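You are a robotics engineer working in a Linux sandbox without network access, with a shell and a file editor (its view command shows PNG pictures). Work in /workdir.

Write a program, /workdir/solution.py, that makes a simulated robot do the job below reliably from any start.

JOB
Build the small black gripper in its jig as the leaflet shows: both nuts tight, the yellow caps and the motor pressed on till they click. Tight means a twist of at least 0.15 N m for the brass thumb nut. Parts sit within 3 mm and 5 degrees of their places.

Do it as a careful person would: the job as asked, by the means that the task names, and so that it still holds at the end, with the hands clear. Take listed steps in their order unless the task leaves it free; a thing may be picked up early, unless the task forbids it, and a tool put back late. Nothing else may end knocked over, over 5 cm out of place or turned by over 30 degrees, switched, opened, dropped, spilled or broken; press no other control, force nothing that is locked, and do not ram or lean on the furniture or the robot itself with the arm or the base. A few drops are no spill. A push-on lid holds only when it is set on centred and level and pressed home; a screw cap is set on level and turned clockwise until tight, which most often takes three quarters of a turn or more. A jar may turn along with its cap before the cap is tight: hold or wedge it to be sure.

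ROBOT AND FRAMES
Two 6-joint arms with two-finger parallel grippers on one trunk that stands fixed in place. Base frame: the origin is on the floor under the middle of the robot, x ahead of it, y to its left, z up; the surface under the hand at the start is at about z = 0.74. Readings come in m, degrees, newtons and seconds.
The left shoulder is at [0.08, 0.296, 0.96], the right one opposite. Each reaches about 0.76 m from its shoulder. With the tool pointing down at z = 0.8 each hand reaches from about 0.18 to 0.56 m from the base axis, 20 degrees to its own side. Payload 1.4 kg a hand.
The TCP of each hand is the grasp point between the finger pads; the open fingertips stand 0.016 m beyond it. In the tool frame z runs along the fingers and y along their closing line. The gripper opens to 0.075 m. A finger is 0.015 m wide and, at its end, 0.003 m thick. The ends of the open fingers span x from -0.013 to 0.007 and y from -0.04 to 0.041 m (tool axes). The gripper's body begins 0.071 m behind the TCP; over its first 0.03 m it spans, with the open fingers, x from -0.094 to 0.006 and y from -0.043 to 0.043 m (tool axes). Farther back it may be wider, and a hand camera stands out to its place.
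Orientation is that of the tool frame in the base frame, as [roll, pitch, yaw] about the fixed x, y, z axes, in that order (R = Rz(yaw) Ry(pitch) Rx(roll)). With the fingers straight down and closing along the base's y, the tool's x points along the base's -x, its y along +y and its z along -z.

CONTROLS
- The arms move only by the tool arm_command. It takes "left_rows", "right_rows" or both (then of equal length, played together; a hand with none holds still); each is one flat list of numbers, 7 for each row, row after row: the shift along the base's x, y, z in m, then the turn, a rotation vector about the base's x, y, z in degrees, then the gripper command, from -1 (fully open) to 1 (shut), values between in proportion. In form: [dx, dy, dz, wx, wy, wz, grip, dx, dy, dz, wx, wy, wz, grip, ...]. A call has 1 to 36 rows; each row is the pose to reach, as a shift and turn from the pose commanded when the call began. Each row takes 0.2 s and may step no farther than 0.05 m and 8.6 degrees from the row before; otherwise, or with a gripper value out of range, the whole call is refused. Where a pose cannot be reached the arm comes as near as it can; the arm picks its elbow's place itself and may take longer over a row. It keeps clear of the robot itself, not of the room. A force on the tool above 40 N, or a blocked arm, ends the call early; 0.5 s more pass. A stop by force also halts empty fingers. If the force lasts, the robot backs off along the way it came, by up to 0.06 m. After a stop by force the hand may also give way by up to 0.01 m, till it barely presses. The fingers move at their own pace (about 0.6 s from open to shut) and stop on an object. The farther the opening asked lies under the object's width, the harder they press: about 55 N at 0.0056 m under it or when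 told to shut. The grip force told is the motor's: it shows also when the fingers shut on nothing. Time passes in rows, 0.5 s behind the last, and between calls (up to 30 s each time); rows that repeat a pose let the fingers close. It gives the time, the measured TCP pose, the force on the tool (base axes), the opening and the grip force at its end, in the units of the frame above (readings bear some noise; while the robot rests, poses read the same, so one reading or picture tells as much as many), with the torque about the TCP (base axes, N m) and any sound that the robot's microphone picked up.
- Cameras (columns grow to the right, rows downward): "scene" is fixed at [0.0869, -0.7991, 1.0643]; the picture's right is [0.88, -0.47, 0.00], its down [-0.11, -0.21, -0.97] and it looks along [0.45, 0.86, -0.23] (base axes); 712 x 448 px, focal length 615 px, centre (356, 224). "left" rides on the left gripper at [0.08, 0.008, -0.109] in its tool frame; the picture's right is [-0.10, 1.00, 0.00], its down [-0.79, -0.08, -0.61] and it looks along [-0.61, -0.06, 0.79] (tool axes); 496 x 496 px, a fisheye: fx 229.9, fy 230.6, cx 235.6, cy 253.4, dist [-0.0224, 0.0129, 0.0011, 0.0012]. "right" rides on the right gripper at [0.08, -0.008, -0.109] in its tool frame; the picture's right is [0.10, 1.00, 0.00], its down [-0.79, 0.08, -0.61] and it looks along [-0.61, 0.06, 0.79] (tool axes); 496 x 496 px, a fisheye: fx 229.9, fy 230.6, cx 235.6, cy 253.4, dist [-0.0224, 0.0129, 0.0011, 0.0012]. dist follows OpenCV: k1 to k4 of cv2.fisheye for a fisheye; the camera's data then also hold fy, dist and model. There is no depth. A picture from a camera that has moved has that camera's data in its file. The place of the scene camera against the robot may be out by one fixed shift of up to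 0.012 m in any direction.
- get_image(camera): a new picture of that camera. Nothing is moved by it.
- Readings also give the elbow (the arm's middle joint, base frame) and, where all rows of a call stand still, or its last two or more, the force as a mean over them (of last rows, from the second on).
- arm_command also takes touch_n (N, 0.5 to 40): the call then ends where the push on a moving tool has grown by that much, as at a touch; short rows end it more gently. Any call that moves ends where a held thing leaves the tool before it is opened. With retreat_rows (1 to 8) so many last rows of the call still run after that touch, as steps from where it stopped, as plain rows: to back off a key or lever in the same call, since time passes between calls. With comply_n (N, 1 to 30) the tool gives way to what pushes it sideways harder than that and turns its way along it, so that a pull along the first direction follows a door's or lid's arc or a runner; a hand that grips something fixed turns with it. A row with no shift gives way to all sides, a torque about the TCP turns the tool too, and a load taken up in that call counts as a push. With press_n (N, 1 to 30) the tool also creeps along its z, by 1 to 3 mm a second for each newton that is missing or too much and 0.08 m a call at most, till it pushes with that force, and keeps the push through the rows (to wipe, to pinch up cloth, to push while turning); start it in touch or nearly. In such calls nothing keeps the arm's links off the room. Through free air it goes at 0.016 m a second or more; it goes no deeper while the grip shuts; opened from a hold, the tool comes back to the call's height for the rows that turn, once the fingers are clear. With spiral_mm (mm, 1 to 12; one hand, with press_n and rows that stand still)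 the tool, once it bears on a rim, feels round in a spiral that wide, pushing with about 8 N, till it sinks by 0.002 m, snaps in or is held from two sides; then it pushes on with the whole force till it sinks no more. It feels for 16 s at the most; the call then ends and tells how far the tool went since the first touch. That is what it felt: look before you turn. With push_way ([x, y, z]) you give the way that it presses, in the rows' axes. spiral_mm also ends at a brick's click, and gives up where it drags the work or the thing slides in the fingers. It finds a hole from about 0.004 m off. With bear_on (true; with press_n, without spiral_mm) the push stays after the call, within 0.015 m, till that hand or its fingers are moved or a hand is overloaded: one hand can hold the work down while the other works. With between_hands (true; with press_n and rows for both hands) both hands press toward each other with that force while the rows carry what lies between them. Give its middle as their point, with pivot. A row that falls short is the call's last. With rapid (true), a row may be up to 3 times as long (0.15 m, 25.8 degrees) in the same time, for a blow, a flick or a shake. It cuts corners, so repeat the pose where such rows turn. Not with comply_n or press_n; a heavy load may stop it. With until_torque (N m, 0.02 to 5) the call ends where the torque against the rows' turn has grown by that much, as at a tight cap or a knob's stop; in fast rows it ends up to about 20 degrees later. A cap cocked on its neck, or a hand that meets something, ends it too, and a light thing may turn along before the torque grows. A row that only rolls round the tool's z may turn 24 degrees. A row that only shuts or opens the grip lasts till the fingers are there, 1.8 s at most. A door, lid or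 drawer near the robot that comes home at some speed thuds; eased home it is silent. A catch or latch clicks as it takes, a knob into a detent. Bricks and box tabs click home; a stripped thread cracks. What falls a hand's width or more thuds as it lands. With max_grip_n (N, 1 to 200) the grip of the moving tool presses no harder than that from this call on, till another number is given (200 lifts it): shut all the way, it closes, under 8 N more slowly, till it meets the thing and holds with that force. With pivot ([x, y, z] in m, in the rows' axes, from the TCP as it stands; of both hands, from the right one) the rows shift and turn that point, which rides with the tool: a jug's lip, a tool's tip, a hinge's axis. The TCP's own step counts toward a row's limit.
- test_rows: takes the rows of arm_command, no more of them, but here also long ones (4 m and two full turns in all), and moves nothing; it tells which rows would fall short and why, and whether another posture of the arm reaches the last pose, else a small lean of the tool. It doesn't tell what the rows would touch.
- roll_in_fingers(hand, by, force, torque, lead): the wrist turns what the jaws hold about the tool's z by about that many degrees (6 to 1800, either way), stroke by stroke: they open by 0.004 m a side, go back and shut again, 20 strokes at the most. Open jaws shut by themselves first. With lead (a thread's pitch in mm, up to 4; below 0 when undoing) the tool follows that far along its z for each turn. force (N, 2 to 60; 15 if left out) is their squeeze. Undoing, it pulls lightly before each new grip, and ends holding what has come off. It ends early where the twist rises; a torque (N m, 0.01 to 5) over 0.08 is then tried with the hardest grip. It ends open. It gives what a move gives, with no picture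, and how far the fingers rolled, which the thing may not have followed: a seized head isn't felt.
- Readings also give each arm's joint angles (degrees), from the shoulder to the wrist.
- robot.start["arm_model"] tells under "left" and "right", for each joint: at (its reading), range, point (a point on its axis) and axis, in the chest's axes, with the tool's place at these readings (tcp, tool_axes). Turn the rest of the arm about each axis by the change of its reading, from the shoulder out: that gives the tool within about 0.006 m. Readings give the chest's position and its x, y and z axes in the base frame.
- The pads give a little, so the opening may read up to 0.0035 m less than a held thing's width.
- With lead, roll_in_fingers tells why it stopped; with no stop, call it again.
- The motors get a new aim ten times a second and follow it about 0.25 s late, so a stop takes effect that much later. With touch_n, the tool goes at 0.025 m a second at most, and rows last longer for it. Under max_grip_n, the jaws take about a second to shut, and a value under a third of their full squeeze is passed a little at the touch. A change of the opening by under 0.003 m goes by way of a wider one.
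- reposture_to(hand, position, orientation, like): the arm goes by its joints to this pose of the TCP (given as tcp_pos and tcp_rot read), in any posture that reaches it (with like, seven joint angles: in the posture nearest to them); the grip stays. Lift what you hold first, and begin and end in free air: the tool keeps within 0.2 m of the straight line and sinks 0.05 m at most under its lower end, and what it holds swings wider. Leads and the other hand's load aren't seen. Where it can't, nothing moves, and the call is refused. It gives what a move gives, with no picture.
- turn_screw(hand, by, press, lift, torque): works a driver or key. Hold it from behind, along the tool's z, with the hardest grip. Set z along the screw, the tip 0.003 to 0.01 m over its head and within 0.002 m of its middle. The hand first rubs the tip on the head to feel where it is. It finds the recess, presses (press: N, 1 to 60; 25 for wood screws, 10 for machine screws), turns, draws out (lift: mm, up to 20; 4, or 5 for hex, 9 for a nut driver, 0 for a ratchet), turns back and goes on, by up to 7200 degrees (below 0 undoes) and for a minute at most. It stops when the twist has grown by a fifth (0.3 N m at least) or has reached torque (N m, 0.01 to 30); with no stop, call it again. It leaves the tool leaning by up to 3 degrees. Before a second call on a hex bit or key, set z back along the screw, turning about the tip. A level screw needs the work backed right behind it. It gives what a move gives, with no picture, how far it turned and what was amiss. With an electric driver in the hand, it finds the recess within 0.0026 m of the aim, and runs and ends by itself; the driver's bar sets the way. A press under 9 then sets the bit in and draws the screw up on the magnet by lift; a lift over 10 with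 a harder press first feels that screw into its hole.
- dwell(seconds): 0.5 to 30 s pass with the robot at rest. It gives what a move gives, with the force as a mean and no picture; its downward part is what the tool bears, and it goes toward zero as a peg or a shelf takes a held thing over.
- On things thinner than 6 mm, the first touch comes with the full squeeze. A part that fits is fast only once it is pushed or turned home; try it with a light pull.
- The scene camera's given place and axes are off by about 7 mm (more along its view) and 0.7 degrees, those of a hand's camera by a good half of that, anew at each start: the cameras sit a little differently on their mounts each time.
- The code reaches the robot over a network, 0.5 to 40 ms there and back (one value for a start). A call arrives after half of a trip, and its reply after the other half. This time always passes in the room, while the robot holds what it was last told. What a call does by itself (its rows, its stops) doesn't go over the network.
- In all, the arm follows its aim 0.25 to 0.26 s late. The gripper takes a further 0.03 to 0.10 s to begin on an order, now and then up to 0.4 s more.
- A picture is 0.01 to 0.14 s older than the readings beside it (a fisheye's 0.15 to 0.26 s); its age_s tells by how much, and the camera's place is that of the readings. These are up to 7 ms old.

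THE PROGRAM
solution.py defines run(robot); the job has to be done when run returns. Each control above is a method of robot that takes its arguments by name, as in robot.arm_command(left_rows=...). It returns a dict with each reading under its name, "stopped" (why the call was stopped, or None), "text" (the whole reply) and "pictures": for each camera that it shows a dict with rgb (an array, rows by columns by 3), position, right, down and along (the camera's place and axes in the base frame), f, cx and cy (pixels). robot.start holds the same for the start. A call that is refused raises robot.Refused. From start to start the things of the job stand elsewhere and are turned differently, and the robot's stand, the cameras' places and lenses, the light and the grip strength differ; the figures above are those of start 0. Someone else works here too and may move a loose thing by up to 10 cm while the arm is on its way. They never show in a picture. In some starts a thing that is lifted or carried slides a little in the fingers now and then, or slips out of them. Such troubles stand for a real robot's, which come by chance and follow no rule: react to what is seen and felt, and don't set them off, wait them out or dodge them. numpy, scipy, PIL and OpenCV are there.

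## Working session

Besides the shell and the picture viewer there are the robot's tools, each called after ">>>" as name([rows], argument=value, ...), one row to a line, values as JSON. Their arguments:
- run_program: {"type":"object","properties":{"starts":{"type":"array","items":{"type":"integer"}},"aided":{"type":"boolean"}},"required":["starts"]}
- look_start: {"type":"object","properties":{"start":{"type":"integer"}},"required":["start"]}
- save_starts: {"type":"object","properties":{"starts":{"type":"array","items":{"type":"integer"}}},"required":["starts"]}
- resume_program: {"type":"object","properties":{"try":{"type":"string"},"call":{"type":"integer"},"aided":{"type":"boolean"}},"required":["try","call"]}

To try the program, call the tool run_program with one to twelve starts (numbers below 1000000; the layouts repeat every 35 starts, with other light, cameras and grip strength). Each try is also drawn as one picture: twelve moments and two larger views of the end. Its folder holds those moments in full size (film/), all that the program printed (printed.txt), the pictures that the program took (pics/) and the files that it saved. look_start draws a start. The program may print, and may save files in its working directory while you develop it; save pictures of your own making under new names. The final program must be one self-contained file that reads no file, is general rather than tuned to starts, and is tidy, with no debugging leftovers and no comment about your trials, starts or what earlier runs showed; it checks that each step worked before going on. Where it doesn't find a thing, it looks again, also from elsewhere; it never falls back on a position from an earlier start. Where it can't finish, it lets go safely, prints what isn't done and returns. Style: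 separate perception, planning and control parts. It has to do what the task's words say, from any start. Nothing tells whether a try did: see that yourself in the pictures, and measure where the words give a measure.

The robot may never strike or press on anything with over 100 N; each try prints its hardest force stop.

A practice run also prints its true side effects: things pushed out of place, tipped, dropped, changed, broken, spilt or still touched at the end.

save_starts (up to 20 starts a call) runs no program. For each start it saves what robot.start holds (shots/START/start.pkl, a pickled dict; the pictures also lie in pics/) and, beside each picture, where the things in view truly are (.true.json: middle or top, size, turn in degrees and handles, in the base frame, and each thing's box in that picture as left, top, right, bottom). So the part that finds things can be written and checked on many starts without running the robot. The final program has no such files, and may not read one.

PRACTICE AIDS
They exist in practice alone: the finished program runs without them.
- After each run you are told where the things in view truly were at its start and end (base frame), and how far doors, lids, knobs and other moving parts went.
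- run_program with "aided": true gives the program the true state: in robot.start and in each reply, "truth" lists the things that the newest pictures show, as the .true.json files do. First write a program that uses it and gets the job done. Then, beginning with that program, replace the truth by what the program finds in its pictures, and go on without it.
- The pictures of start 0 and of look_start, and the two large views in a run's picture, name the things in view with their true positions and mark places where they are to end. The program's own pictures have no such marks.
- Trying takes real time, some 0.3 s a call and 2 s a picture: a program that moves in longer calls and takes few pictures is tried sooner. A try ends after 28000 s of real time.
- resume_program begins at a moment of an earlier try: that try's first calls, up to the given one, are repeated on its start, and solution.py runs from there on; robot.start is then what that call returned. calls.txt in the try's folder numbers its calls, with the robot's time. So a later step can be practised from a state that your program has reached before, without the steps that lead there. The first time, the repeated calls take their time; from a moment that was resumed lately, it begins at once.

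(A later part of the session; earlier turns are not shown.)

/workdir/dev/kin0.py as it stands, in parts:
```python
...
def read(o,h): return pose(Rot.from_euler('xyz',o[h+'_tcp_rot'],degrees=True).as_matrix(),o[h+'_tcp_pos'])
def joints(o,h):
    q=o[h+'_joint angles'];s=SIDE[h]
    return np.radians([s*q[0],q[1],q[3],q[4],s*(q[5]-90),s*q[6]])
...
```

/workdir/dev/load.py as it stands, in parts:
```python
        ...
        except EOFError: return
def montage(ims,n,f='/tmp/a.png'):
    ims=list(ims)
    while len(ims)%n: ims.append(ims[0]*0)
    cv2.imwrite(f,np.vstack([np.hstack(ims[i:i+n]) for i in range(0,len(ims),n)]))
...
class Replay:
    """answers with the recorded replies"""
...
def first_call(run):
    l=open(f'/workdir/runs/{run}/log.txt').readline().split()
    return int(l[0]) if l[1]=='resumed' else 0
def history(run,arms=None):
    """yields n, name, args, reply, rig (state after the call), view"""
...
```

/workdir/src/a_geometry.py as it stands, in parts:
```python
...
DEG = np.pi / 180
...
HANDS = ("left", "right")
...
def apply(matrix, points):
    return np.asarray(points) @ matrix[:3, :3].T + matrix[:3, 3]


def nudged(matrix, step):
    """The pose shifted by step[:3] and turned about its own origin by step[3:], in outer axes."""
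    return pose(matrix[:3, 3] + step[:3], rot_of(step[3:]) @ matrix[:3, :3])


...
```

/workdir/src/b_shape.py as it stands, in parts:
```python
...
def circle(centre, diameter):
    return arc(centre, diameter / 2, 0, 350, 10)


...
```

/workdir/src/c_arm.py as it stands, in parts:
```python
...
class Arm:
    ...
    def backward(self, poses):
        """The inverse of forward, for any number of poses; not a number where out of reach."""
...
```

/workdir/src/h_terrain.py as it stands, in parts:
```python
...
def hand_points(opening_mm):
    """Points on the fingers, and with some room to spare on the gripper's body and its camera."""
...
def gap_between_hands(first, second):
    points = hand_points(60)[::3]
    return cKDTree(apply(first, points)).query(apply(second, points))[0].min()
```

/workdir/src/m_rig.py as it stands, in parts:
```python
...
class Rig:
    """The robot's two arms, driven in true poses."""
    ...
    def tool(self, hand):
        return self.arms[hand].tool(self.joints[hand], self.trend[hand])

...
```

>>> resume_program(try="009_start0", call=45)

```text
start 0: the program ran to its end; ended at 94 s after 218 calls; force stops 0; side effects: none; picture: runs/010_start0/film.png
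truly, at the start (base frame, m): gripper body middle [0.536, 0.123, 0.758], turned 13.0 degrees; brass gear link middle [0.484, 0.366, 0.752], turned -152.0 degrees; idler link middle [0.516, 0.219, 0.752], turned 177.0 degrees; left gripper finger middle [0.291, 0.037, 0.753], turned 92.0 degrees; finger pad middle [0.569, 0.315, 0.748], turned 148.0 degrees; steel gear link middle [0.56, -0.334, 0.752], turned 36.0 degrees; idler link middle [0.427, -0.251, 0.752], turned 6.0 degrees; right gripper finger middle [0.429, -0.172, 0.753], turned -69.0 degrees; finger pad middle [0.529, -0.176, 0.748], turned 38.0 degrees; drive pinion middle [0.348, 0.14, 0.751], turned 93.0 degrees; gear sensor middle [0.355, 0.1, 0.744], turned 176.0 degrees; gripper cover middle [0.298, -0.115, 0.743], turned 46.0 degrees; pin cap middle [0.365, 0.329, 0.746], turned 79.0 degrees; pin cap middle [0.53, 0.29, 0.746], turned -152.0 degrees; brass thumb nut middle [0.439, -0.344, 0.748], turned 112.0 degrees; pin cap middle [0.584, -0.16, 0.746], turned -115.0 degrees
truly, at the end (base frame, m): gripper body middle [0.536, 0.123, 0.758], turned 13.0 degrees; brass gear link middle [0.484, 0.366, 0.752], turned -152.0 degrees; idler link middle [0.516, 0.219, 0.752], turned 177.0 degrees; left gripper finger middle [0.291, 0.037, 0.753], turned 92.0 degrees; finger pad middle [0.569, 0.315, 0.748], turned 148.0 degrees; steel gear link middle [0.56, -0.334, 0.752], turned 36.0 degrees; idler link middle [0.427, -0.251, 0.752], turned 6.0 degrees; right gripper finger middle [0.429, -0.172, 0.753], turned -69.0 degrees; finger pad middle [0.529, -0.176, 0.748], turned 38.0 degrees; drive pinion middle [0.348, 0.14, 0.751], turned 93.0 degrees; gear sensor middle [0.355, 0.1, 0.744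], turned 176.0 degrees; gripper cover middle [0.298, -0.115, 0.743], turned 46.0 degrees; pin cap middle [0.365, 0.329, 0.746], turned 79.0 degrees; pin cap middle [0.53, 0.29, 0.746], turned -152.0 degrees; brass thumb nut middle [0.439, -0.344, 0.748], turned 112.0 degrees; pin cap middle [0.584, -0.16, 0.746], turned -115.0 degrees
{'stopped': None, 'text': 'right hand would fall short: row 24, 25, 26, 27, 28, 29, 30, 31, 32, 33, 34, 35, 36 (row 24: the arm would meet the other arm; short by 0.007 m and 0.0 degrees; no clear posture reaches the last pose from here)', 'right hand would fall short': 'row 24, 25, 26, 27, 28, 29, 30, 31, 32, 33, 34, 35, 36 (row 24: the arm would meet the other arm; short by 0.007 m and 0.0 degrees; no clear posture reaches the last pose from here)', 'pictures': {}}
{'stopped': None, 'text': 'right hand would fall short: row 25, 26, 27, 28, 29, 30, 31, 32, 33, 34, 35, 36 (row 25: the arm would meet the other arm; short by 0.007 m and 0.0 degrees; no clear posture reaches the last pose from here)', 'right hand would fall short': 'row 25, 26, 27, 28, 29, 30, 31, 32, 33, 34, 35, 36 (row 25: the arm would meet the other arm; short by 0.007 m and 0.0 degrees; no clear posture reaches the last pose from here)', 'pictures': {}}
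real 97 cpu 2
```

```bash
cd /workdir && head -3 runs/010_start0/log.txt; head -3 runs/010_start0/calls.txt; cat > /tmp/t.py <<'E'
exec(open('/workdir/dev/load.py').read())
import re
D=pickle.load(open('runs/010_start0/probe.pkl','rb'));P=hand_points(75);R=[]
for w,W,T,r in D:
    m=re.search(r'\(row (\d+): ([^;]*)',r['text']);k=int(m[1])-1 if m else 35
    d,i=cKDTree(apply(W,P)).query(apply(T[k],P));j=d.argmin()
    R.append((d.min(),k,m and m[2],(P[i[j]]*1000).round(),(P[j]*1000).round()))
print(np.percentile([r[0]*1000 for r in R],[0,10,25,50,75,90,100]))
for r in sorted(R,key=lambda r:-r[0])[:14]: print(r)
E
python /tmp/t.py
```

```text
 45 resumed /workdir/runs/009_start0/state0045.pkl 0.46
1 2.6 s arm_command
2 2.6 s get_image
3 2.6 s get_image
[  0.19   1.47   2.61   5.07  10.57 104.49 178.78]
(np.float64(0.17877957820455145), 0, "the arm would meet the robot's body", array([-100.,   68.,  -50.], dtype=float32), array([-4., 40., 16.], dtype=float32))
(np.float64(0.17044120801295135), 0, "the arm would meet the robot's body", array([-100.,  -68.,  -50.], dtype=float32), array([ -4., -40.,  16.], dtype=float32))
(np.float64(0.1693121195027239), 0, "the arm would meet the robot's body", array([ 14.,  68., -95.], dtype=float32), array([-100.,   68.,  -50.], dtype=float32))
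(np.float64(0.16031019012155392), 0, "the arm would meet the robot's body", array([ 14., -68., -95.], dtype=float32), array([-100.,   68.,  -50.], dtype=float32))
(np.float64(0.15858058937827565), 0, "the arm would meet the robot's body", array([ 14.,  68., -95.], dtype=float32), array([-100.,  -68.,  -50.], dtype=float32))
(np.float64(0.1540261410797933), 0, "the arm would meet the robot's body", array([ 14., -68., -95.], dtype=float32), array([-100.,   51.,  -50.], dtype=float32))
(np.float64(0.15293791183967728), 0, "the arm would meet the robot's body", array([-72., -68., -50.], dtype=float32), array([-100.,   68.,  -50.], dtype=float32))
(np.float64(0.15027044932997924), 0, "the arm would meet the robot's body", array([-100.,  -68.,  -95.], dtype=float32), array([-100.,   68.,  -50.], dtype=float32))
(np.float64(0.1487408518894539), 0, "the arm would meet the robot's body", array([ 14.,  68., -95.], dtype=float32), array([-100.,   68.,  -50.], dtype=float32))
(np.float64(0.14708967393063702), 0, "the arm would meet the robot's body", array([-100.,   68.,  -95.], dtype=float32), array([-100.,  -68.,  -50.], dtype=float32))
(np.float64(0.14584525802130943), 0, "the arm would meet the robot's body", array([ 14., -68., -95.], dtype=float32), array([-100.,  -68.,  -50.], dtype=float32))
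(np.float64(0.14265056200631376), 0, "the arm would meet the robot's body", array([-100.,   68.,  -95.], dtype=float32), array([-100.,  -34.,  -50.], dtype=float32))
(np.float64(0.13834596478146272), 0, "the arm would meet the robot's body", array([-100.,   68.,  -72.], dtype=float32), array([-100.,  -17.,  -50.], dtype=float32))
(np.float64(0.13344191877250286), 0, "the arm would meet the robot's body", array([  98.,  -26., -125.], dtype=float32), array([ -4., -38.,  16.], dtype=float32))
```

```bash
cd /workdir && cat >> /tmp/t.py <<'E'
print('----')
R=[r for r in R if r[2] and 'other arm' in r[2]]
print(len(R),np.percentile([r[0]*1000 for r in R],[0,10,25,50,75,90,100]))
for r in sorted(R,key=lambda r:-r[0])[:5]: print('%.3f'%r[0],r[1],r[3],r[4])
for n,name,k,o,rig,v in history('009_start36'):
    if n in (214,215,216): print([(rig.tool(h)[:3,3]*1000,rig.joints[h]/DEG) for h in HANDS],gap_between_hands(rig.tool('left'),rig.tool('right')))
E
python /tmp/t.py | sed -n '/----/,$p'
```

```text
----
179 [ 0.19  1.3   2.36  4.3   6.85 11.52 89.91]
0.090 10 [  80.   26. -125.] [-100.  -68.  -50.]
0.071 13 [  -3.   40. -172.] [-100.    0.  -50.]
0.061 13 [  98.   26. -125.] [-100.  -68.  -50.]
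0.037 15 [ -85.   40. -146.] [-100.  -68.  -50.]
0.032 17 [  -3.  -40. -198.] [-100.   34.  -50.]
[(array([453.33,   4.42, 834.21]), array([-32.46,  56.67,  53.29,  68.56,  -0.37, -80.84])), (array([ 315.67, -390.5 ,  954.77]), array([-19.23,  -0.9 , 110.2 ,  58.29,   0.4 ,  -0.9 ]))] 0.265932868484117
[(array([451.82,   2.03, 808.85]), array([-32.77,  57.95,  56.75,  63.84,  -0.28, -81.16])), (array([ 315.67, -390.5 ,  954.77]), array([-19.23,  -0.9 , 110.2 ,  58.29,   0.4 ,  -0.9 ]))] 0.27323969943353943
[(array([451.7 ,   2.12, 808.64]), array([-32.76,  57.92,  56.86,  63.76,  -0.28, -81.15])), (array([340.46, -68.47, 956.  ]), array([52.51, 22.29, 85.96, 73.99, 42.17, 83.74]))] 0.014648455450370409
```

```bash
cd /workdir && cat > /tmp/t.py <<'E'
exec(open('/workdir/dev/load.py').read())
import matplotlib;matplotlib.use('Agg');import matplotlib.pyplot as plt
fig,ax=plt.subplots(3,6,figsize=(18,9))
for r,run in enumerate(('009_start0','009_start36','009_start50')):
    aim=None;D={h:[] for h in HANDS};log=open(f'runs/{run}/log.txt').read().split('\n')
    bad={int(l.split()[0]) for l in log if ' in [' in l or 'dither' in l}|{int(l.split()[0])-1 for l in log if ' shut ' in l}
    r0=Rig(Replay(run));aim=dict(r0.aim);pj=dict(r0.joints)
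    for n,name,k,o,rig,v in history(run):
        if name!='arm_command': continue
        for h in HANDS:
            if h+'_rows' in k:
                rows=np.array(k[h+'_rows']).reshape(-1,7)[:,:6]*(1,1,1,DEG,DEG,DEG);A=rig.arms[h]
                J=A.backward(np.array([aim[h]]+[nudged(aim[h],s) for s in rows]));aim[h]=nudged(aim[h],rows[-1])
                if n not in bad and abs(rows).max()>1e-4 and not 'reach' in o['text']: D[h].append(np.r_[J[-1]-(pj[h] if len(J)<6 or abs(J[-1]-J[0]).max()<.3 else J[-5]),J[-1]-rig.joints[h]]/DEG)
                pj[h]=rig.joints[h]
    for h in HANDS:
        d=np.array(D[h])
        for j in range(6): ax[r,j].plot(np.arcsinh(d[:,j]),d[:,6+j],'.');ax[r,j].set_ylim(-1.1,1.1);ax[r,j].grid(True)
plt.tight_layout();plt.savefig('/tmp/a.png',dpi=80)
E
python /tmp/t.py
```

```text
Traceback (most recent call last):
  File "/tmp/t.py", line 2, in <module>
    import matplotlib;matplotlib.use('Agg');import matplotlib.pyplot as plt
    ^^^^^^^^^^^^^^^^^
ModuleNotFoundError: No module named 'matplotlib'
```

View /tmp/a.png

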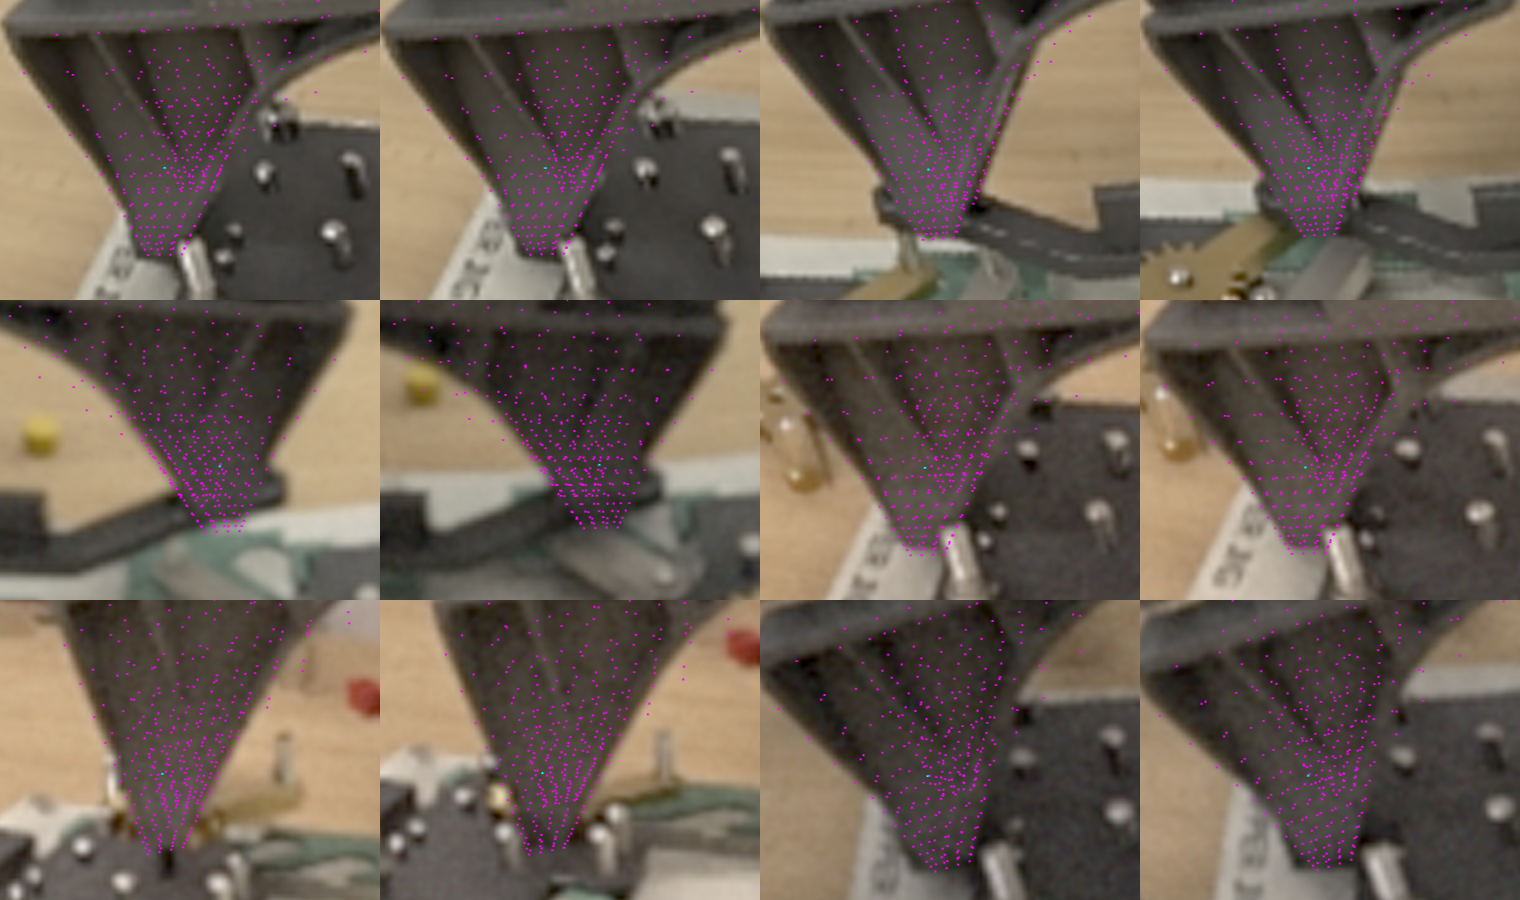

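```bash
cd /workdir && python - <<'E'
s=open('/tmp/t.py').read()
s=s.replace("import matplotlib;matplotlib.use('Agg');import matplotlib.pyplot as plt\nfig,ax=plt.subplots(3,6,figsize=(18,9))","ims=[np.full((221,201,3),255,'u1') for _ in range(18)]\nfor im in ims: im[10::50]=200;im[:,100]=200;im[0]=im[:,0]=0")
s=s.replace("ax[r,j].plot(np.arcsinh(d[:,j]),d[:,6+j],'.');ax[r,j].set_ylim(-1.1,1.1);ax[r,j].grid(True)","[cv2.circle(ims[r*6+j],(int(100+20*np.arcsinh(a)),int(110-100*b)),1,(255,0,0) if h=='left' else (0,0,255),-1) for a,b in d[:,[j,6+j]]]")
s=s.replace("plt.tight_layout();plt.savefig('/tmp/a.png',dpi=80)","montage(ims,6)")
open('/tmp/t.py','w').write(s)
E
python /tmp/t.py && echo ok
```

```text
ok
```

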